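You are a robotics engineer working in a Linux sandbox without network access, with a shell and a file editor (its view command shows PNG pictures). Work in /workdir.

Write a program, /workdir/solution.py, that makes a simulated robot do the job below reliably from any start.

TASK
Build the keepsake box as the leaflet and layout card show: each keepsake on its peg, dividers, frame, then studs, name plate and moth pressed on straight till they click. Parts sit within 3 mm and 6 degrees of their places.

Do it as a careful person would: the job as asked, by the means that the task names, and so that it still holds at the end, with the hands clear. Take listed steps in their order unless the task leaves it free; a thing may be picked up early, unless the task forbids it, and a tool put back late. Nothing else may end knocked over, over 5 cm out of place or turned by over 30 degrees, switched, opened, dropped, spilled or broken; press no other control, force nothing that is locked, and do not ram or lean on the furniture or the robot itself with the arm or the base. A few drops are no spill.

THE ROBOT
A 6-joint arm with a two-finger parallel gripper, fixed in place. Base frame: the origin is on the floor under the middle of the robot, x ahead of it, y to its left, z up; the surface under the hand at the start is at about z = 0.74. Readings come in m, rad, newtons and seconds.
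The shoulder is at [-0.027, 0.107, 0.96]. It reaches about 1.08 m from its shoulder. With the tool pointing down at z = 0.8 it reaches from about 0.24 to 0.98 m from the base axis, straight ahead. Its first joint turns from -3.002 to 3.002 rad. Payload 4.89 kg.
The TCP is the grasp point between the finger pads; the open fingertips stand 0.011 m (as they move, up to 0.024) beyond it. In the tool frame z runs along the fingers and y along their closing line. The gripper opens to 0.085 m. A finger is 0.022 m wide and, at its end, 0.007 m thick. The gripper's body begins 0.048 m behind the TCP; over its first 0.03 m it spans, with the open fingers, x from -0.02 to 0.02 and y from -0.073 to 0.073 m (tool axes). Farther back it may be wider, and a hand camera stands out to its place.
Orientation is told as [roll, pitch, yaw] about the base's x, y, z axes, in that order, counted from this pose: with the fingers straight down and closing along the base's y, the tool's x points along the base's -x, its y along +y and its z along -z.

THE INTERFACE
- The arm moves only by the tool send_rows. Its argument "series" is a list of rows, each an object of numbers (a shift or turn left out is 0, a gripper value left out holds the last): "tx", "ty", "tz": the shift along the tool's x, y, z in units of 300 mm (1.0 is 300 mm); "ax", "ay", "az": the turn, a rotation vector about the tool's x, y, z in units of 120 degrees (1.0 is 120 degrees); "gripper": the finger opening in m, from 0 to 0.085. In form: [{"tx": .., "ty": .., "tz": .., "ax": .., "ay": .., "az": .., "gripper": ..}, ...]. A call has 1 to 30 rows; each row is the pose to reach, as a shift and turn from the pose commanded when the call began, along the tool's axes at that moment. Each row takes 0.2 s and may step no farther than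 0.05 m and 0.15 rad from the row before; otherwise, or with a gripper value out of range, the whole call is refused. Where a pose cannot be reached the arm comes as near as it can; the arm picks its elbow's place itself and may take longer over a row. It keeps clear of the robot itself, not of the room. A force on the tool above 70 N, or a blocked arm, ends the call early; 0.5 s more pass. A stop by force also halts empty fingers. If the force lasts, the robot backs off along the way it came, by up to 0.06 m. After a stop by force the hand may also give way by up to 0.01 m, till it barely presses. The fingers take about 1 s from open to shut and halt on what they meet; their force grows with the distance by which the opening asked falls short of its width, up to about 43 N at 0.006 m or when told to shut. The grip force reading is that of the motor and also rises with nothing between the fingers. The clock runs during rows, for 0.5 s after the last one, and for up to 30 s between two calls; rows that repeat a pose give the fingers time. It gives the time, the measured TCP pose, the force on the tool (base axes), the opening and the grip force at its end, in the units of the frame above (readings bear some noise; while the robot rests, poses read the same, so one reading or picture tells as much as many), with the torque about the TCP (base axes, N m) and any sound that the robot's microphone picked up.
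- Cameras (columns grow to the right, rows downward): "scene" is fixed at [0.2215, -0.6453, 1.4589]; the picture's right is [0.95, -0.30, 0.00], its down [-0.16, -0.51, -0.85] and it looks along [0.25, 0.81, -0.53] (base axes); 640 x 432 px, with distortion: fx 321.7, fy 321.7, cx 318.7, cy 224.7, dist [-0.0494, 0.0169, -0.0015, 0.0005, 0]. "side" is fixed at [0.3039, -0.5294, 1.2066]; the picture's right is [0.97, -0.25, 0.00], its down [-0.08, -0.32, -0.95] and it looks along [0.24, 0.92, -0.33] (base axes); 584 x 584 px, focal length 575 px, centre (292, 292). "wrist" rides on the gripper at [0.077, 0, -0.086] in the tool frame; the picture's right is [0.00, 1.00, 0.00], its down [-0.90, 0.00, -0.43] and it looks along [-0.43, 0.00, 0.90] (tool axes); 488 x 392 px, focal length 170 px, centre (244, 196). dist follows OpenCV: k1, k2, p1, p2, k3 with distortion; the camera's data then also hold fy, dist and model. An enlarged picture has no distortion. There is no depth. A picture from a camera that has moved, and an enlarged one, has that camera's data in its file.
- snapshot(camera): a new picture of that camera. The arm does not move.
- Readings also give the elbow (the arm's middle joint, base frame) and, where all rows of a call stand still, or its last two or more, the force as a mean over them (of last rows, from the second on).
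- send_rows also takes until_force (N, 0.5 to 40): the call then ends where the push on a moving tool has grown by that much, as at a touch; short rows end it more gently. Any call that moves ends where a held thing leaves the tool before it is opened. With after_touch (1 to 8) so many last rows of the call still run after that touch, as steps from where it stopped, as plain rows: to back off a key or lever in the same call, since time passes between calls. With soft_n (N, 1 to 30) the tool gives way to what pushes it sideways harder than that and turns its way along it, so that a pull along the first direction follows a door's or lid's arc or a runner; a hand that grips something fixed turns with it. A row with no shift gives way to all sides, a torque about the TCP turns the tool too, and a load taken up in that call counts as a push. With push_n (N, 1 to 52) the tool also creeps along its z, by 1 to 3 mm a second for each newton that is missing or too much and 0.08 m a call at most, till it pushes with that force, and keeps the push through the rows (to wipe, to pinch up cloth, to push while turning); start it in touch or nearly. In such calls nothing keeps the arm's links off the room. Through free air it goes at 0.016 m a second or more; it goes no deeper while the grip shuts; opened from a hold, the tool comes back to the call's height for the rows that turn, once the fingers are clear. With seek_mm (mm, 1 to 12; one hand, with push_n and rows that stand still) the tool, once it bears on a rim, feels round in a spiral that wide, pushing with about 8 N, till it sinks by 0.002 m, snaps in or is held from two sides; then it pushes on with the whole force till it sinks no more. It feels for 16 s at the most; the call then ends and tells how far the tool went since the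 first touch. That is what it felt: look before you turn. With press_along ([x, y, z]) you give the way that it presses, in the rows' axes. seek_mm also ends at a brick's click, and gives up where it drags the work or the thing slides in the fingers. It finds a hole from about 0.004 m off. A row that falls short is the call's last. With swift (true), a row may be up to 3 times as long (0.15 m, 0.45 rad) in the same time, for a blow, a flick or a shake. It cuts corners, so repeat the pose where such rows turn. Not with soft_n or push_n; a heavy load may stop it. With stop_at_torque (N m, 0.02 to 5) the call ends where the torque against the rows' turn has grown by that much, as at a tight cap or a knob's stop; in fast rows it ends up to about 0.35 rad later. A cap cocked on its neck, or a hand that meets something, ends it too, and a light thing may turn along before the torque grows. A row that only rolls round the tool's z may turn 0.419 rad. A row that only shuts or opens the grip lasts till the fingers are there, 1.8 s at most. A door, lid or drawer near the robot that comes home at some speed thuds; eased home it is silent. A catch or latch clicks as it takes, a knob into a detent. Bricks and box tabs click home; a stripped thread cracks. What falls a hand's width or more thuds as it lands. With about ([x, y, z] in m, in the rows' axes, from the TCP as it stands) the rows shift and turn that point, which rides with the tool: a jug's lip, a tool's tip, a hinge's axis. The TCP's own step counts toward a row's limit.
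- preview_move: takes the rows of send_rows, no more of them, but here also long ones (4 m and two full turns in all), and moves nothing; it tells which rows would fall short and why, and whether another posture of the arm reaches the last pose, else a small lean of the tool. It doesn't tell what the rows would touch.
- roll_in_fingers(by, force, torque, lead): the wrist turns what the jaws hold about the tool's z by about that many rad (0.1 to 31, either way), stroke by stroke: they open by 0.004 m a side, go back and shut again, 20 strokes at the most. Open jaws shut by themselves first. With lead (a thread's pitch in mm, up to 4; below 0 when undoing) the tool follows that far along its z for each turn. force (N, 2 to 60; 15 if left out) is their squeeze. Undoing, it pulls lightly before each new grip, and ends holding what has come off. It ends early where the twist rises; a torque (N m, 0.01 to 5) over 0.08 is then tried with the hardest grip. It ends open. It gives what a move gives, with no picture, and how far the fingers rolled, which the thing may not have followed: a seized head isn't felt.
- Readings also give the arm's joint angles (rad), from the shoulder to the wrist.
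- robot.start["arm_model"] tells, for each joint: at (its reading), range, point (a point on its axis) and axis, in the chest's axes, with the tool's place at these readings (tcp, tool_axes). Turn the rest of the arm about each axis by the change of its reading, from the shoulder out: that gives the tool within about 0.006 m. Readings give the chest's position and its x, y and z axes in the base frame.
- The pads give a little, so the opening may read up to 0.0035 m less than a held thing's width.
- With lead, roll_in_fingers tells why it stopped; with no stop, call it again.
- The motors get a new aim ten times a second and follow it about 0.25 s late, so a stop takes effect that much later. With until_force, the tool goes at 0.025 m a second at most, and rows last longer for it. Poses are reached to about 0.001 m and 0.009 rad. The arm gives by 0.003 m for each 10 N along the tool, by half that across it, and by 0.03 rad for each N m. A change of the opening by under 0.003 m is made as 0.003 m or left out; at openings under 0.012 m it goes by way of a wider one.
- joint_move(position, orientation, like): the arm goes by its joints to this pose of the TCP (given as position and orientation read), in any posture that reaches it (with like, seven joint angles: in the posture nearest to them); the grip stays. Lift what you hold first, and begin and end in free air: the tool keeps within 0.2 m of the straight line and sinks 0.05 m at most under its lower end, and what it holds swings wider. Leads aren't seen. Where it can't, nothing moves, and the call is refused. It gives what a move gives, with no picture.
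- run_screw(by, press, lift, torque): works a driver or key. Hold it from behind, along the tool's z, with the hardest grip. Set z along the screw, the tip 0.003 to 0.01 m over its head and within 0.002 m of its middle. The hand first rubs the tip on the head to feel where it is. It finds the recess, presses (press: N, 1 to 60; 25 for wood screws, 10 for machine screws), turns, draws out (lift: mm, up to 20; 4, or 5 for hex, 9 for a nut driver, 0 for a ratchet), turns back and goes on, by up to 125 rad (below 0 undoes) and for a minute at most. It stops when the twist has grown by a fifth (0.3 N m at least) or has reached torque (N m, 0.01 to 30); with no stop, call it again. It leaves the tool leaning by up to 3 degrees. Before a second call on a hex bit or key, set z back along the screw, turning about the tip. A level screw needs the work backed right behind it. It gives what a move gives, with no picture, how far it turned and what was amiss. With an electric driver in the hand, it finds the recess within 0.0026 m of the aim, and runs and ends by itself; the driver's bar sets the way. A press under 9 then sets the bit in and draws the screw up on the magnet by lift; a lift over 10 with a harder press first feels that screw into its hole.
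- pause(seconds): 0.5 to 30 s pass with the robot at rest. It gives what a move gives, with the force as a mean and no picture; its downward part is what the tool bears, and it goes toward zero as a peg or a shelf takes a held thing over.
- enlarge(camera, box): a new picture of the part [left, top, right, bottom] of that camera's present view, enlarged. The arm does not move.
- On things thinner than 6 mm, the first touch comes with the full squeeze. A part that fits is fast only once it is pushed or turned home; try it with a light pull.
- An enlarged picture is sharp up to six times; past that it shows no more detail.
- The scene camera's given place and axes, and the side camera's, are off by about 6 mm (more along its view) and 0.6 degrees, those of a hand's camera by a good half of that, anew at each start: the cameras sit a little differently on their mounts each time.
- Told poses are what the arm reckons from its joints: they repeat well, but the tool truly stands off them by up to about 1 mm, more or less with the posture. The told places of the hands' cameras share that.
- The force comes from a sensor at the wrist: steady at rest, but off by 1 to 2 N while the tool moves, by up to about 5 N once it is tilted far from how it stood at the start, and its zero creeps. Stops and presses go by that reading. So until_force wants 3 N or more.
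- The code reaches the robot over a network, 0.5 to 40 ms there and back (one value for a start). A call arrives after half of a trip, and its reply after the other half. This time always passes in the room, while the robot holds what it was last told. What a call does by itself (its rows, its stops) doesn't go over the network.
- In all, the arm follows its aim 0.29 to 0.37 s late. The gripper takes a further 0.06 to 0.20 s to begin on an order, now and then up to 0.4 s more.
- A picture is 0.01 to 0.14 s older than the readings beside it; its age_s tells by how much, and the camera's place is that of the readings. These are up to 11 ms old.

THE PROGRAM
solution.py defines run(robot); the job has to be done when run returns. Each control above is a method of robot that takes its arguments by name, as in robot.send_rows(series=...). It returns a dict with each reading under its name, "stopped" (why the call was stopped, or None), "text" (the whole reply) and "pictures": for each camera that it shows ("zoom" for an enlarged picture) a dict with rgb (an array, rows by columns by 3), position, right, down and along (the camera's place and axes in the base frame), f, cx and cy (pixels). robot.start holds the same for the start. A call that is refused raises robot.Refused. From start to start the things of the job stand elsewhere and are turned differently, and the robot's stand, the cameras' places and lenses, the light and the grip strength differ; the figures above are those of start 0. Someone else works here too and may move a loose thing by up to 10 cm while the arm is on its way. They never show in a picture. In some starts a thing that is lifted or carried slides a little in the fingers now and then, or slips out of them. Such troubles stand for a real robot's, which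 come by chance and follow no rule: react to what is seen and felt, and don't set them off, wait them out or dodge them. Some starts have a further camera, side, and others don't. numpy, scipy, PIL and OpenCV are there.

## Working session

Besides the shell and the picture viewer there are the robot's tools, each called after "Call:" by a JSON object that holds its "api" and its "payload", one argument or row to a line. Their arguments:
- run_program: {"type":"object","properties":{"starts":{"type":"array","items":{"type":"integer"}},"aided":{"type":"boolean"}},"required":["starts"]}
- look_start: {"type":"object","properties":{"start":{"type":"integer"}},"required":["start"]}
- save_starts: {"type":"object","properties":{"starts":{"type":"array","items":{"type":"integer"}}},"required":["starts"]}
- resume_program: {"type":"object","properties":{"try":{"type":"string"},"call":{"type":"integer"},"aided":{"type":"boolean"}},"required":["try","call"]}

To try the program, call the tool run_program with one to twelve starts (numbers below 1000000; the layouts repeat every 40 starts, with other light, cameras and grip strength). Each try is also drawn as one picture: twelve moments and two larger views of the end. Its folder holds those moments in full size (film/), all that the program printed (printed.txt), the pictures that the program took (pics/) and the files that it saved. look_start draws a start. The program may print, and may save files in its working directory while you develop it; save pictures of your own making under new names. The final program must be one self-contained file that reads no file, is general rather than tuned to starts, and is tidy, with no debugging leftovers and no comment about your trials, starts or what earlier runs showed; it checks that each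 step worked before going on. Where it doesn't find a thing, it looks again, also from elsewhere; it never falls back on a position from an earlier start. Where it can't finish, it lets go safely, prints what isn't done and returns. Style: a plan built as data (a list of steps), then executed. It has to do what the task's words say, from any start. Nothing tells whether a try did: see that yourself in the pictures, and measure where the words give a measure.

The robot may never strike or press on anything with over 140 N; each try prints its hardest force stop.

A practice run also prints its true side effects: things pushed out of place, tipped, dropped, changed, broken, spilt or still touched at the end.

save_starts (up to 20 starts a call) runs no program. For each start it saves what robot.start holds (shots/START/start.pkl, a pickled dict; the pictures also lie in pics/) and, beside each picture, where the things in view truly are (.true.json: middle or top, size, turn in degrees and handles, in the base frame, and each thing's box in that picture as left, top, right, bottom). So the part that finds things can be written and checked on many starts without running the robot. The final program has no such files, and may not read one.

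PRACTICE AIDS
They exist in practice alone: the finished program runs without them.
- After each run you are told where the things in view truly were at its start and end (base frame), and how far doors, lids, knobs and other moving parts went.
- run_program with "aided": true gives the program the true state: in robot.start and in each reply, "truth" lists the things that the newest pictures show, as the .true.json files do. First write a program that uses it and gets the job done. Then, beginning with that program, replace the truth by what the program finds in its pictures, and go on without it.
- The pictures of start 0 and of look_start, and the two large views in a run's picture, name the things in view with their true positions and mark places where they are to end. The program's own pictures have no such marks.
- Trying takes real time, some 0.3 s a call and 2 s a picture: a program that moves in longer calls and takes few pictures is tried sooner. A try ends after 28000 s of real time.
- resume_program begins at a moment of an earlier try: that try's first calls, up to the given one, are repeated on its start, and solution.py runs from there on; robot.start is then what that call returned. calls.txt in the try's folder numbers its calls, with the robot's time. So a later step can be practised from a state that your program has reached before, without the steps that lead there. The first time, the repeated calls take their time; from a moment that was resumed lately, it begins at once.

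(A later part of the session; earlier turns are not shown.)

Call:
{"api": "run_program", "payload": {
  "starts": [20,21,22,23,24,25,26,27,28,29]
}}

```text
start 20: the program ran to its end; ended at 7 s after 5 calls; force stops 1, the hardest at 106 N; side effects: none; picture: runs/046_start20/film.png
truly, at the start (base frame, m): long divider middle [0.558, 0.541, 0.76], turned -45.0 degrees; short divider middle [0.533, 0.516, 0.76], turned -45.0 degrees; long divider middle [0.607, 0.591, 0.76], turned -45.0 degrees; short divider middle [0.582, 0.566, 0.76], turned -45.0 degrees; red thread reel middle [0.465, 0.739, 0.754], turned 166.0 degrees; silver thimble middle [0.536, 0.45, 0.752], turned 154.0 degrees; blue melon bead middle [0.472, 0.454, 0.75], turned -160.0 degrees; chess pawn middle [0.372, 0.442, 0.755], turned -126.0 degrees; clay flower middle [0.433, 0.48, 0.751], turned 146.0 degrees; brass bell middle [0.621, 0.635, 0.754], turned -178.0 degrees; wooden acorn middle [0.497, 0.363, 0.754], turned -167.0 degrees; china drawer pull middle [0.264, 0.497, 0.752], turned 98.0 degrees; green thread bobbin middle [0.673, 0.607, 0.75], turned 122.0 degrees; face frame middle [0.071, 0.845, 0.746], turned -53.0 degrees; corner stud middle [0.194, 0.978, 0.745], turned 174.0 degrees; corner stud middle [0.177, 0.94, 0.745], turned 76.0 degrees
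truly, at the end (base frame, m): long divider middle [0.558, 0.541, 0.76], turned -45.0 degrees; short divider middle [0.533, 0.516, 0.76], turned -45.0 degrees; long divider middle [0.607, 0.591, 0.76], turned -45.0 degrees; short divider middle [0.582, 0.566, 0.76], turned -45.0 degrees; red thread reel middle [0.465, 0.739, 0.754], turned 166.0 degrees; silver thimble middle [0.536, 0.45, 0.752], turned 154.0 degrees; blue melon bead middle [0.472, 0.454, 0.75], turned -160.0 degrees; chess pawn middle [0.372, 0.442, 0.755], turned -126.0 degrees; clay flower middle [0.433, 0.48, 0.751], turned 146.0 degrees; brass bell middle [0.621, 0.635, 0.754], turned -178.0 degrees; wooden acorn middle [0.497, 0.363, 0.754], turned -167.0 degrees; china drawer pull middle [0.264, 0.497, 0.752], turned 98.0 degrees; green thread bobbin middle [0.673, 0.607, 0.75], turned 122.0 degrees; face frame middle [0.071, 0.845, 0.746], turned -53.0 degrees; corner stud middle [0.194, 0.978, 0.745], turned 174.0 degrees; corner stud middle [0.177, 0.94, 0.745], turned 76.0 degrees
Stopped, as a move was stopped: stopped in row 9: the force on the tool passed its limit at 106 N (the readings are from after the stop); the commanded pose is now the measured one. Not done: reel, thimble, bead, pawn, flower, bell, acorn, pull, bobbin, long divider, long divider, short divider, short divider, frame, stud, stud, stud, stud, name plate, moth.

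start 21: the program ran to its end; ended at 935 s after 651 calls; force stops 0; side effects: none; picture: runs/046_start21/film.png
truly, at the start (base frame, m): long divider middle [0.805, 0.223, 0.76], turned -45.0 degrees; short divider middle [0.781, 0.198, 0.76], turned -45.0 degrees; long divider middle [0.855, 0.272, 0.76], turned -45.0 degrees; short divider middle [0.83, 0.247, 0.76], turned -45.0 degrees; red thread reel middle [0.737, 0.404, 0.754], turned 48.0 degrees; silver thimble middle [0.753, -0.081, 0.752], turned 136.0 degrees; blue melon bead middle [0.369, 0.326, 0.75], turned -174.0 degrees; chess pawn middle [0.76, 0.151, 0.755], turned 152.0 degrees; clay flower middle [0.637, 0.128, 0.751], turned -100.0 degrees; brass bell middle [0.697, 0.224, 0.754], turned -142.0 degrees; wooden acorn middle [0.761, 0.029, 0.754], turned 30.0 degrees; china drawer pull middle [0.446, 0.227, 0.752], turned 114.0 degrees; green thread bobbin middle [0.836, 0.331, 0.75], turned 129.0 degrees; face frame middle [0.296, 0.499, 0.746], turned -46.0 degrees; corner stud middle [0.489, 0.495, 0.745], turned 48.0 degrees; corner stud middle [0.456, 0.605, 0.745], turned -135.0 degrees
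truly, at the end (base frame, m): long divider middle [0.567, 0.354, 0.761], turned -45.0 degrees; short divider middle [0.527, 0.358, 0.761], turned 45.0 degrees; long divider middle [0.531, 0.318, 0.761], turned -45.0 degrees; short divider middle [0.572, 0.313, 0.761], turned 45.0 degrees; red thread reel middle [0.54, 0.417, 0.76], turned 129.0 degrees; silver thimble middle [0.585, 0.372, 0.757], turned -172.0 degrees; blue melon bead middle [0.631, 0.326, 0.756], turned -163.0 degrees; chess pawn middle [0.504, 0.381, 0.76], turned 170.0 degrees; clay flower middle [0.549, 0.335, 0.757], turned -90.0 degrees; brass bell middle [0.594, 0.29, 0.76], turned -172.0 degrees; wooden acorn middle [0.467, 0.345, 0.759], turned 90.0 degrees; china drawer pull middle [0.513, 0.299, 0.758], turned 135.0 degrees; green thread bobbin middle [0.558, 0.254, 0.756], turned 100.0 degrees; face frame middle [0.549, 0.335, 0.784], turned 135.0 degrees; corner stud middle [0.563, 0.209, 0.796], turned -109.0 degrees; corner stud middle [0.676, 0.322, 0.796], turned -166.0 degrees
The keepsake box is built.

start 22: the program ran to its end; ended at 972 s after 679 calls; force stops 0; side effects: none; picture: runs/046_start22/film.png
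truly, at the start (base frame, m): long divider middle [0.735, 0.364, 0.76], turned -45.0 degrees; short divider middle [0.71, 0.339, 0.76], turned -45.0 degrees; long divider middle [0.784, 0.414, 0.76], turned -45.0 degrees; short divider middle [0.759, 0.389, 0.76], turned -45.0 degrees; red thread reel middle [0.812, 0.255, 0.754], turned 145.0 degrees; silver thimble middle [0.653, 0.162, 0.752], turned 36.0 degrees; blue melon bead middle [0.664, 0.225, 0.75], turned -35.0 degrees; chess pawn middle [0.715, 0.266, 0.755], turned 147.0 degrees; clay flower middle [0.54, 0.238, 0.751], turned -54.0 degrees; brass bell middle [0.353, 0.393, 0.754], turned -173.0 degrees; wooden acorn middle [0.615, 0.546, 0.754], turned -119.0 degrees; china drawer pull middle [0.622, 0.36, 0.752], turned 78.0 degrees; green thread bobbin middle [0.595, 0.221, 0.75], turned -35.0 degrees; face frame middle [0.23, 0.644, 0.746], turned 160.0 degrees; corner stud middle [0.29, 0.863, 0.745], turned 68.0 degrees; corner stud middle [0.544, 0.608, 0.745], turned 13.0 degrees
truly, at the end (base frame, m): long divider middle [0.496, 0.495, 0.761], turned -45.0 degrees; short divider middle [0.455, 0.5, 0.761], turned 45.0 degrees; long divider middle [0.46, 0.46, 0.761], turned -45.0 degrees; short divider middle [0.501, 0.455, 0.761], turned 45.0 degrees; red thread reel middle [0.468, 0.558, 0.76], turned -175.0 degrees; silver thimble middle [0.513, 0.514, 0.757], turned 66.0 degrees; blue melon bead middle [0.559, 0.469, 0.756], turned 1.0 degrees; chess pawn middle [0.433, 0.523, 0.76], turned -172.0 degrees; clay flower middle [0.478, 0.478, 0.757], turned -30.0 degrees; brass bell middle [0.523, 0.432, 0.76], turned 133.0 degrees; wooden acorn middle [0.397, 0.486, 0.759], turned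 -113.0 degrees; china drawer pull middle [0.442, 0.441, 0.758], turned 89.0 degrees; green thread bobbin middle [0.487, 0.396, 0.756], turned -16.0 degrees; face frame middle [0.479, 0.478, 0.784], turned 135.0 degrees; corner stud middle [0.605, 0.464, 0.796], turned 17.0 degrees; corner stud middle [0.463, 0.605, 0.796], turned 25.0 degrees
bead: it is no longer where it was seen
The keepsake box is built.

start 23: the program ran to its end; ended at 907 s after 666 calls; force stops 0; side effects: none; picture: runs/046_start23/film.png
truly, at the start (base frame, m): long divider middle [0.876, 0.365, 0.76], turned -45.0 degrees; short divider middle [0.851, 0.34, 0.76], turned -45.0 degrees; long divider middle [0.925, 0.414, 0.76], turned -45.0 degrees; short divider middle [0.901, 0.389, 0.76], turned -45.0 degrees; red thread reel middle [0.794, 0.241, 0.754], turned 142.0 degrees; silver thimble middle [0.799, 0.545, 0.752], turned 77.0 degrees; blue melon bead middle [0.549, 0.362, 0.75], turned -23.0 degrees; chess pawn middle [0.868, 0.274, 0.755], turned 40.0 degrees; clay flower middle [0.615, 0.28, 0.751], turned -158.0 degrees; brass bell middle [0.691, 0.193, 0.754], turned 39.0 degrees; wooden acorn middle [0.732, 0.384, 0.754], turned -153.0 degrees; china drawer pull middle [0.895, 0.201, 0.752], turned 16.0 degrees; green thread bobbin middle [0.784, 0.133, 0.75], turned 104.0 degrees; face frame middle [0.417, 0.658, 0.746], turned -43.0 degrees; corner stud middle [0.414, 0.474, 0.745], turned -122.0 degrees; corner stud middle [0.376, 0.84, 0.745], turned 136.0 degrees
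truly, at the end (base frame, m): long divider middle [0.636, 0.495, 0.761], turned -45.0 degrees; short divider middle [0.596, 0.499, 0.761], turned 45.0 degrees; long divider middle [0.601, 0.459, 0.761], turned -45.0 degrees; short divider middle [0.642, 0.454, 0.761], turned 45.0 degrees; red thread reel middle [0.61, 0.558, 0.76], turned -176.0 degrees; silver thimble middle [0.655, 0.513, 0.757], turned 81.0 degrees; blue melon bead middle [0.7, 0.468, 0.756], turned 0.0 degrees; chess pawn middle [0.574, 0.522, 0.76], turned 51.0 degrees; clay flower middle [0.618, 0.477, 0.757], turned -150.0 degrees; brass bell middle [0.664, 0.431, 0.76], turned 25.0 degrees; wooden acorn middle [0.537, 0.486, 0.759], turned -67.0 degrees; china drawer pull middle [0.582, 0.44, 0.758], turned 35.0 degrees; green thread bobbin middle [0.627, 0.396, 0.756], turned 139.0 degrees; face frame middle [0.619, 0.477, 0.784], turned 135.0 degrees; corner stud middle [0.746, 0.463, 0.796], turned -150.0 degrees; corner stud middle [0.605, 0.604, 0.796], turned 134.0 degrees
The keepsake box is built.

start 24: the program ran to its end; ended at 1002 s after 706 calls; force stops 0; side effects: none; picture: runs/046_start24/film.png
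truly, at the start (base frame, m): long divider middle [0.876, 0.223, 0.76], turned -45.0 degrees; short divider middle [0.851, 0.198, 0.76], turned -45.0 degrees; long divider middle [0.926, 0.272, 0.76], turned -45.0 degrees; short divider middle [0.901, 0.247, 0.76], turned -45.0 degrees; red thread reel middle [0.838, 0.089, 0.754], turned 83.0 degrees; silver thimble middle [1.046, 0.201, 0.752], turned 7.0 degrees; blue melon bead middle [0.736, 0.2, 0.75], turned -53.0 degrees; chess pawn middle [0.569, 0.169, 0.755], turned -45.0 degrees; clay flower middle [0.669, 0.147, 0.751], turned 160.0 degrees; brass bell middle [0.523, 0.441, 0.754], turned -117.0 degrees; wooden acorn middle [0.777, 0.358, 0.754], turned -128.0 degrees; china drawer pull middle [0.519, 0.193, 0.752], turned 68.0 degrees; green thread bobbin middle [0.768, 0.241, 0.75], turned -35.0 degrees; face frame middle [0.364, 0.515, 0.746], turned -54.0 degrees; corner stud middle [0.607, 0.513, 0.745], turned 54.0 degrees; corner stud middle [0.443, 0.722, 0.745], turned -129.0 degrees
truly, at the end (base frame, m): long divider middle [0.637, 0.355, 0.761], turned -45.0 degrees; short divider middle [0.596, 0.358, 0.761], turned 45.0 degrees; long divider middle [0.601, 0.318, 0.761], turned -45.0 degrees; short divider middle [0.642, 0.314, 0.761], turned 45.0 degrees; red thread reel middle [0.61, 0.418, 0.76], turned 125.0 degrees; silver thimble middle [0.655, 0.373, 0.757], turned 31.0 degrees; blue melon bead middle [0.701, 0.328, 0.756], turned -16.0 degrees; chess pawn middle [0.574, 0.382, 0.76], turned 3.0 degrees; clay flower middle [0.619, 0.337, 0.757], turned 180.0 degrees; brass bell middle [0.664, 0.291, 0.76], turned -93.0 degrees; wooden acorn middle [0.537, 0.345, 0.759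], turned -116.0 degrees; china drawer pull middle [0.584, 0.3, 0.758], turned 91.0 degrees; green thread bobbin middle [0.628, 0.256, 0.756], turned -9.0 degrees; face frame middle [0.62, 0.336, 0.784], turned 135.0 degrees; corner stud middle [0.605, 0.464, 0.796], turned 67.0 degrees; corner stud middle [0.492, 0.35, 0.796], turned -37.0 degrees
The keepsake box is built.

start 25: the program ran to its end; ended at 339 s after 220 calls; force stops 0; side effects: none; picture: runs/046_start25/film.png
truly, at the start (base frame, m): long divider middle [0.77, 0.4, 0.76], turned -45.0 degrees; short divider middle [0.745, 0.375, 0.76], turned -45.0 degrees; long divider middle [0.82, 0.449, 0.76], turned -45.0 degrees; short divider middle [0.795, 0.424, 0.76], turned -45.0 degrees; red thread reel middle [0.638, 0.587, 0.754], turned 147.0 degrees; silver thimble middle [0.494, 0.33, 0.752], turned 71.0 degrees; blue melon bead middle [0.391, 0.386, 0.75], turned 38.0 degrees; chess pawn middle [0.65, 0.168, 0.755], turned 3.0 degrees; clay flower middle [0.711, 0.291, 0.751], turned -110.0 degrees; brass bell middle [0.558, 0.323, 0.754], turned 57.0 degrees; wooden acorn middle [0.781, 0.176, 0.754], turned 24.0 degrees; china drawer pull middle [0.605, 0.292, 0.752], turned -136.0 degrees; green thread bobbin middle [0.683, 0.328, 0.75], turned 114.0 degrees; face frame middle [0.264, 0.733, 0.746], turned 112.0 degrees; corner stud middle [0.536, 0.765, 0.745], turned -8.0 degrees; corner stud middle [0.323, 0.549, 0.745], turned 59.0 degrees
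truly, at the end (base frame, m): long divider middle [0.77, 0.4, 0.76], turned -45.0 degrees; short divider middle [0.745, 0.375, 0.76], turned -45.0 degrees; long divider middle [0.82, 0.449, 0.76], turned -45.0 degrees; short divider middle [0.795, 0.424, 0.76], turned -45.0 degrees; red thread reel middle [0.504, 0.594, 0.76], turned -169.0 degrees; silver thimble middle [0.549, 0.549, 0.758], turned 86.0 degrees; blue melon bead middle [0.391, 0.386, 0.75], turned 38.0 degrees; chess pawn middle [0.65, 0.168, 0.755], turned 3.0 degrees; clay flower middle [0.711, 0.291, 0.751], turned -110.0 degrees; brass bell middle [0.558, 0.323, 0.754], turned 57.0 degrees; wooden acorn middle [0.781, 0.176, 0.754], turned 24.0 degrees; china drawer pull middle [0.605, 0.292, 0.752], turned -136.0 degrees; green thread bobbin middle [0.683, 0.328, 0.75], turned 114.0 degrees; face frame middle [0.264, 0.733, 0.746], turned 112.0 degrees; corner stud middle [0.536, 0.765, 0.745], turned -8.0 degrees; corner stud middle [0.323, 0.549, 0.745], turned 59.0 degrees
Stopped, as it was not found. Not done: bead, pawn, flower, bell, acorn, pull, bobbin, long divider, long divider, short divider, short divider, frame, stud, stud, stud, stud, name plate, moth.

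start 26: the program ran to its end; ended at 1084 s after 770 calls; force stops 0; side effects: none; picture: runs/046_start26/film.png
truly, at the start (base frame, m): long divider middle [0.876, 0.365, 0.76], turned -45.0 degrees; short divider middle [0.851, 0.34, 0.76], turned -45.0 degrees; long divider middle [0.925, 0.414, 0.76], turned -45.0 degrees; short divider middle [0.901, 0.389, 0.76], turned -45.0 degrees; red thread reel middle [0.719, 0.263, 0.754], turned -175.0 degrees; silver thimble middle [0.944, 0.168, 0.752], turned -94.0 degrees; blue melon bead middle [0.793, 0.492, 0.75], turned 31.0 degrees; chess pawn middle [0.921, 0.223, 0.755], turned -24.0 degrees; clay flower middle [0.728, 0.373, 0.751], turned 174.0 degrees; brass bell middle [0.697, 0.204, 0.754], turned 29.0 degrees; wooden acorn middle [0.885, 0.25, 0.754], turned 24.0 degrees; china drawer pull middle [0.674, 0.32, 0.752], turned -172.0 degrees; green thread bobbin middle [0.558, 0.339, 0.75], turned 3.0 degrees; face frame middle [0.404, 0.631, 0.746], turned -145.0 degrees; corner stud middle [0.438, 0.909, 0.745], turned 41.0 degrees; corner stud middle [0.351, 0.78, 0.745], turned -161.0 degrees
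truly, at the end (base frame, m): long divider middle [0.635, 0.496, 0.761], turned -45.0 degrees; short divider middle [0.595, 0.5, 0.761], turned 45.0 degrees; long divider middle [0.599, 0.46, 0.761], turned -45.0 degrees; short divider middle [0.64, 0.455, 0.761], turned 45.0 degrees; red thread reel middle [0.608, 0.559, 0.76], turned -136.0 degrees; silver thimble middle [0.654, 0.514, 0.757], turned -70.0 degrees; blue melon bead middle [0.699, 0.469, 0.756], turned 52.0 degrees; chess pawn middle [0.572, 0.523, 0.76], turned 12.0 degrees; clay flower middle [0.618, 0.478, 0.757], turned -165.0 degrees; brass bell middle [0.663, 0.433, 0.76], turned 5.0 degrees; wooden acorn middle [0.536, 0.487, 0.759], turned 43.0 degrees; china drawer pull middle [0.582, 0.441, 0.758], turned -118.0 degrees; green thread bobbin middle [0.627, 0.396, 0.756], turned 4.0 degrees; face frame middle [0.618, 0.478, 0.784], turned 135.0 degrees; corner stud middle [0.632, 0.35, 0.796], turned -82.0 degrees; corner stud middle [0.745, 0.464, 0.796], turned 153.0 degrees
flower: it is no longer where it was seen
stud: it is not seen in its place
The keepsake box is built.

start 27: the program ran to its end; ended at 903 s after 654 calls; force stops 0; side effects: none; picture: runs/046_start27/film.png
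truly, at the start (base frame, m): long divider middle [0.876, 0.223, 0.76], turned -45.0 degrees; short divider middle [0.851, 0.198, 0.76], turned -45.0 degrees; long divider middle [0.925, 0.273, 0.76], turned -45.0 degrees; short divider middle [0.901, 0.248, 0.76], turned -45.0 degrees; red thread reel middle [0.752, 0.249, 0.754], turned 88.0 degrees; silver thimble middle [0.953, 0.08, 0.752], turned -48.0 degrees; blue melon bead middle [0.692, 0.052, 0.75], turned -145.0 degrees; chess pawn middle [0.845, 0.057, 0.755], turned 173.0 degrees; clay flower middle [0.631, 0.143, 0.751], turned -94.0 degrees; brass bell middle [0.783, -0.045, 0.754], turned -43.0 degrees; wooden acorn middle [0.502, 0.258, 0.754], turned 74.0 degrees; china drawer pull middle [0.455, 0.292, 0.752], turned 52.0 degrees; green thread bobbin middle [0.555, 0.194, 0.75], turned -106.0 degrees; face frame middle [0.349, 0.49, 0.746], turned -50.0 degrees; corner stud middle [0.562, 0.603, 0.745], turned -66.0 degrees; corner stud middle [0.535, 0.518, 0.745], turned -50.0 degrees
truly, at the end (base frame, m): long divider middle [0.637, 0.354, 0.761], turned -45.0 degrees; short divider middle [0.596, 0.358, 0.761], turned 45.0 degrees; long divider middle [0.601, 0.318, 0.761], turned -45.0 degrees; short divider middle [0.642, 0.312, 0.761], turned 45.0 degrees; red thread reel middle [0.61, 0.417, 0.76], turned 143.0 degrees; silver thimble middle [0.656, 0.372, 0.757], turned -14.0 degrees; blue melon bead middle [0.701, 0.327, 0.756], turned -90.0 degrees; chess pawn middle [0.574, 0.381, 0.76], turned -129.0 degrees; clay flower middle [0.62, 0.335, 0.757], turned -76.0 degrees; brass bell middle [0.664, 0.29, 0.76], turned -41.0 degrees; wooden acorn middle [0.538, 0.345, 0.759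], turned 100.0 degrees; china drawer pull middle [0.583, 0.299, 0.758], turned 70.0 degrees; green thread bobbin middle [0.628, 0.254, 0.756], turned -81.0 degrees; face frame middle [0.619, 0.335, 0.784], turned 135.0 degrees; corner stud middle [0.605, 0.463, 0.796], turned -91.0 degrees; corner stud middle [0.746, 0.322, 0.796], turned -115.0 degrees
The keepsake box is built.

start 28: the program ran to its end; ended at 1032 s after 725 calls; force stops 0; side effects: none; picture: runs/046_start28/film.png
truly, at the start (base frame, m): long divider middle [0.735, 0.293, 0.76], turned -45.0 degrees; short divider middle [0.71, 0.269, 0.76], turned -45.0 degrees; long divider middle [0.784, 0.343, 0.76], turned -45.0 degrees; short divider middle [0.759, 0.318, 0.76], turned -45.0 degrees; red thread reel middle [0.59, 0.49, 0.754], turned -13.0 degrees; silver thimble middle [0.643, 0.149, 0.752], turned 180.0 degrees; blue melon bead middle [0.526, 0.194, 0.75], turned -172.0 degrees; chess pawn middle [0.751, 0.077, 0.755], turned -95.0 degrees; clay flower middle [0.666, 0.2, 0.751], turned -149.0 degrees; brass bell middle [0.299, 0.382, 0.754], turned 1.0 degrees; wooden acorn middle [0.416, 0.275, 0.754], turned 143.0 degrees; china drawer pull middle [0.875, 0.397, 0.752], turned 87.0 degrees; green thread bobbin middle [0.597, 0.215, 0.75], turned 169.0 degrees; face frame middle [0.235, 0.55, 0.746], turned -38.0 degrees; corner stud middle [0.436, 0.762, 0.745], turned 150.0 degrees; corner stud middle [0.472, 0.65, 0.745], turned -25.0 degrees
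truly, at the end (base frame, m): long divider middle [0.494, 0.424, 0.761], turned -45.0 degrees; short divider middle [0.454, 0.429, 0.761], turned 45.0 degrees; long divider middle [0.458, 0.389, 0.761], turned -45.0 degrees; short divider middle [0.499, 0.383, 0.761], turned 45.0 degrees; red thread reel middle [0.467, 0.488, 0.76], turned 1.0 degrees; silver thimble middle [0.513, 0.443, 0.757], turned -160.0 degrees; blue melon bead middle [0.558, 0.398, 0.756], turned -142.0 degrees; chess pawn middle [0.431, 0.452, 0.76], turned -44.0 degrees; clay flower middle [0.477, 0.407, 0.757], turned -120.0 degrees; brass bell middle [0.522, 0.361, 0.76], turned -48.0 degrees; wooden acorn middle [0.395, 0.416, 0.759], turned 162.0 degrees; china drawer pull middle [0.44, 0.371, 0.758], turned 143.0 degrees; green thread bobbin middle [0.485, 0.325, 0.756], turned -169.0 degrees; face frame middle [0.477, 0.407, 0.784], turned 135.0 degrees; corner stud middle [0.491, 0.279, 0.796], turned 118.0 degrees; corner stud middle [0.463, 0.534, 0.796], turned -10.0 degrees
stud: it is not between the fingers
stud: it is not between the fingers
stud: it is not between the fingers
The keepsake box is built.

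start 29: the program ran to its end; ended at 1392 s after 939 calls; force stops 0; side effects: none; picture: runs/046_start29/film.png
truly, at the start (base frame, m): long divider middle [0.876, 0.364, 0.76], turned -45.0 degrees; short divider middle [0.851, 0.339, 0.76], turned -45.0 degrees; long divider middle [0.926, 0.414, 0.76], turned -45.0 degrees; short divider middle [0.901, 0.389, 0.76], turned -45.0 degrees; red thread reel middle [0.785, 0.186, 0.754], turned -62.0 degrees; silver thimble middle [0.906, 0.234, 0.752], turned 35.0 degrees; blue melon bead middle [0.724, 0.241, 0.75], turned 119.0 degrees; chess pawn middle [1.013, 0.423, 0.755], turned -121.0 degrees; clay flower middle [0.805, 0.234, 0.751], turned 44.0 degrees; brass bell middle [0.789, 0.281, 0.754], turned 112.0 degrees; wooden acorn middle [0.607, 0.281, 0.754], turned 54.0 degrees; china drawer pull middle [0.855, 0.255, 0.752], turned -27.0 degrees; green thread bobbin middle [0.817, 0.142, 0.75], turned 42.0 degrees; face frame middle [0.398, 0.649, 0.746], turned 37.0 degrees; corner stud middle [0.684, 0.671, 0.745], turned 56.0 degrees; corner stud middle [0.647, 0.706, 0.745], turned 180.0 degrees
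truly, at the end (base frame, m): long divider middle [0.637, 0.496, 0.761], turned -45.0 degrees; short divider middle [0.596, 0.501, 0.761], turned 45.0 degrees; long divider middle [0.6, 0.46, 0.761], turned -45.0 degrees; short divider middle [0.641, 0.455, 0.761], turned 45.0 degrees; red thread reel middle [0.61, 0.56, 0.76], turned -41.0 degrees; silver thimble middle [0.654, 0.514, 0.757], turned 62.0 degrees; blue melon bead middle [0.701, 0.469, 0.756], turned 161.0 degrees; chess pawn middle [0.573, 0.524, 0.76], turned -76.0 degrees; clay flower middle [0.619, 0.478, 0.757], turned 90.0 degrees; brass bell middle [0.664, 0.433, 0.76], turned 88.0 degrees; wooden acorn middle [0.537, 0.487, 0.759], turned 80.0 degrees; china drawer pull middle [0.583, 0.442, 0.758], turned -12.0 degrees; green thread bobbin middle [0.628, 0.397, 0.756], turned -129.0 degrees; face frame middle [0.619, 0.478, 0.784], turned -45.0 degrees; corner stud middle [0.604, 0.605, 0.796], turned 73.0 degrees; corner stud middle [0.491, 0.492, 0.796], turned -72.0 degrees
pawn: it is no longer where it was seen
pawn: it is not between the fingers
pawn: it is not between the fingers
bobbin: a move was stopped: the part slipped out
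stud: a move was stopped: the part slipped out
stud: a move was stopped: the part slipped out
The keepsake box is built.
```

View /workdir/runs/046_start20/film.png

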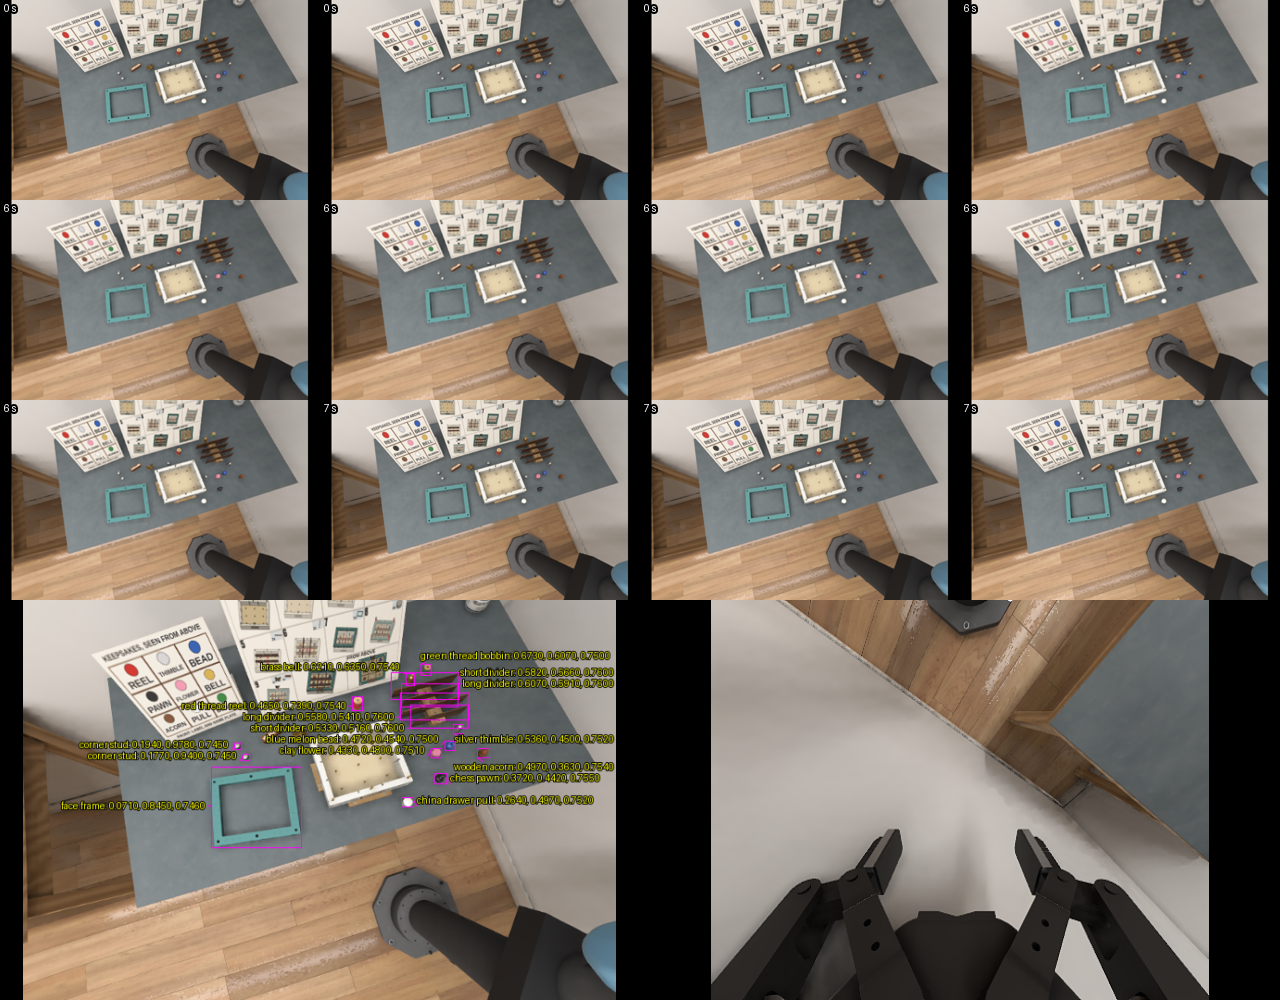

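```bash
cd /workdir && cut -c1-400 runs/046_start20/calls.txt; ls runs/046_start20/pics runs/046_start20/film; sed -n 150,242p dev/p2_box.py
```

```text
1 1.1 s send_rows
2 2.7 s send_rows
3 2.7 s snapshot
4 5.7 s send_rows
5 6.8 s send_rows
runs/046_start20/film:
00_0s.png
01_0s.png
02_0s.png
03_6s.png
04_6s.png
05_6s.png
06_6s.png
07_6s.png
08_6s.png
09_7s.png
10_7s.png
11_7s.png

runs/046_start20/pics:
000_scene.json
000_scene.png
000_side.json
000_side.png
000_wrist.json
000_wrist.png
003_wrist.json
003_wrist.png

FREE = np.eye(6)
SLIDE, SLIDE_AND_TURN, STAY_LEVEL = FREE[:2], FREE[[0, 1, 5]], FREE[[0, 1, 2, 5]]


def spot(sheet, feature, pattern, reach, yaws):
    """Where on the sheet the feature looks most like pattern(x, y), which is nan where
    it does not matter. Gives that pose and the likeness."""
    n = int(reach / sheet.cell)
    x, y = np.meshgrid(*[np.arange(-n, n + 1) * sheet.cell] * 2)
    feature = cv2.copyMakeBorder(feature.astype(np.float32), n, n, n, n, cv2.BORDER_REPLICATE)
    best = (sheet.pose, -1.0)
    for yaw in yaws:
        wanted = pattern(x * np.cos(yaw) + y * np.sin(yaw), y * np.cos(yaw) - x * np.sin(yaw))
        known = np.isfinite(wanted).astype(np.float32)
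        wanted = np.nan_to_num(wanted - np.nanmean(wanted)).astype(np.float32)
        total, square, common = (cv2.matchTemplate(a, b, cv2.TM_CCORR)
                                 for a, b in ((feature, known), (feature ** 2, known), (feature, wanted)))
        spread = np.maximum(square - total ** 2 / known.sum(), 0) + 0.05 * feature.var() * known.sum()
        _, score, _, (column, row) = cv2.minMaxLoc(common / np.sqrt(spread * (wanted ** 2).sum()))
        if score > best[1]:
            best = (flat(sheet.point(np.array(column), np.array(row)), sheet.pose.yaw + yaw), score)
    return best


# ---------------------------------------------------------------- the box

TABLE = 740.0
FLOOR, RIM, PEG_TOP, FRAME_TOP, PIN_TOP = 6.0, 37.5, 14.5, 49.5, 57.5
BOX_RIM = Wire(rectangle(111, 91, RIM, trim=4) + rectangle(95, 75, RIM, sign=-1, trim=4), key=(0, 0, 1))
BOX_CORNERS = block((-124, 124), (-104, 104), (RIM, RIM)).corners()
PINS = list(product((-100, 0, 100), (-80, 80)))
PEGS = list(product((-64, 0, 64), (-51, 0, 51)))
BOX_WALLS = ([block((-111, 111), (s * 75, s * 91), (0, RIM)) for s in (-1, 1)] +
             [block((s * 95, s * 111), (-91, 91), (0, RIM)) for s in (-1, 1)])
BOX_BLOCKS = (BOX_WALLS + [block((-111, 111), (-91, 91), (0, FLOOR))] +
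              [block((-61, 61), (s * 91, s * 105), (0, 9)) for s in (-1, 1)] +
              [block((s * 111, s * 125), (-41, 41), (0, 9)) for s in (-1, 1)] +
              [post(x, y, 2.5, (RIM, PIN_TOP)) for x, y in PINS] +
              [post(x, y, 2.5, (FLOOR, PEG_TOP)) for x, y in PEGS])
PEG = lathe([(2.5, -8.5), (2.5, -1.5), (1.5, 0)], key=(0, 0, -1), pitch=0.4, above=-7)
PIN = lathe([(2.5, -8.5), (2.5, -1.5), (1.5, 0)], key=(1, 0, -1), pitch=0.4, above=-6)
HIGH = 410.0


def rim_pattern(x, y):
    out = np.maximum(np.abs(x) - 111, np.abs(y) - 91)
    return np.where(out < 25, np.interp(out, (-22, -14, -2, 2), (0.6, 1, 1, 0)), np.nan)


def spot_box(view):
    """The best match for the box's white rim in a view, and the likeness."""
    sheet = Sheet(Pose((*view.pose.p[:2], TABLE + RIM)), (1000, 1000), 4.0)
    colours, shown = sheet.draw(view)
    pale = np.sqrt(colours.min(2))
    rim, score = spot(sheet, np.where(shown, pale, np.median(pale[shown])), rim_pattern, 170,
                      np.arange(0, 180, 3) * DEG)
    return rim.at_height(TABLE), score


def find_box(hand, eye):
    """Looks down from high up, farther and farther to the sides, till it sees the box."""
    start = bearing(hand.pose.p)
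    hand.move(hand.pose.at_height(max(hand.pose.p[2], TABLE + HIGH + CAMERA.p[2])))
    for radius, swing in product((600, 480), (0, -25, 25, -50, 50, -75, 75)):
        way = start + swing * DEG
        hand.move(camera_at(radius * level(way) + (TABLE + HIGH) * Z, tool_axes(way)))
        box, score = spot_box(eye.wide())
        if score > 0.5:
            box, share = best_fit([eye.close(box @ BOX_CORNERS)], BOX_RIM, around(box, 6), STAY_LEVEL, (7, 4, 2))
            if share > 0.6:
                return flat((*box.p[:2], TABLE), box.yaw + np.pi * (box.R[:, 1] @ box.p < 0))
    raise Trouble("the box was not found")


def calibrate(eye, views, box):
    """Finds how the camera sits, and the box's exact pose, from several views of the rim."""
    seen_at = [best_fit([view], BOX_RIM, around(box, 8), STAY_LEVEL, (7, 4, 2))[0] for view in views]
    for reach in (2.5, 1.5, 1.0):
        matches = [Match(view, BOX_RIM, pose, reach) for view, pose in zip(views, seen_at)]
        error = eye.error

        def misses(x):
            eye.error = nudged(error, x[:6])
            trial = nudged(box, x[6:10] @ STAY_LEVEL)
            return np.concatenate([m.misses(trial) - x[10] for m in matches])

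        x = solve(misses, 11, reach ** 2 / 5)
        eye.error, box = nudged(error, x[:6]), nudged(box, x[6:10] @ STAY_LEVEL)
        seen_at = [box] * len(views)
    return box
```

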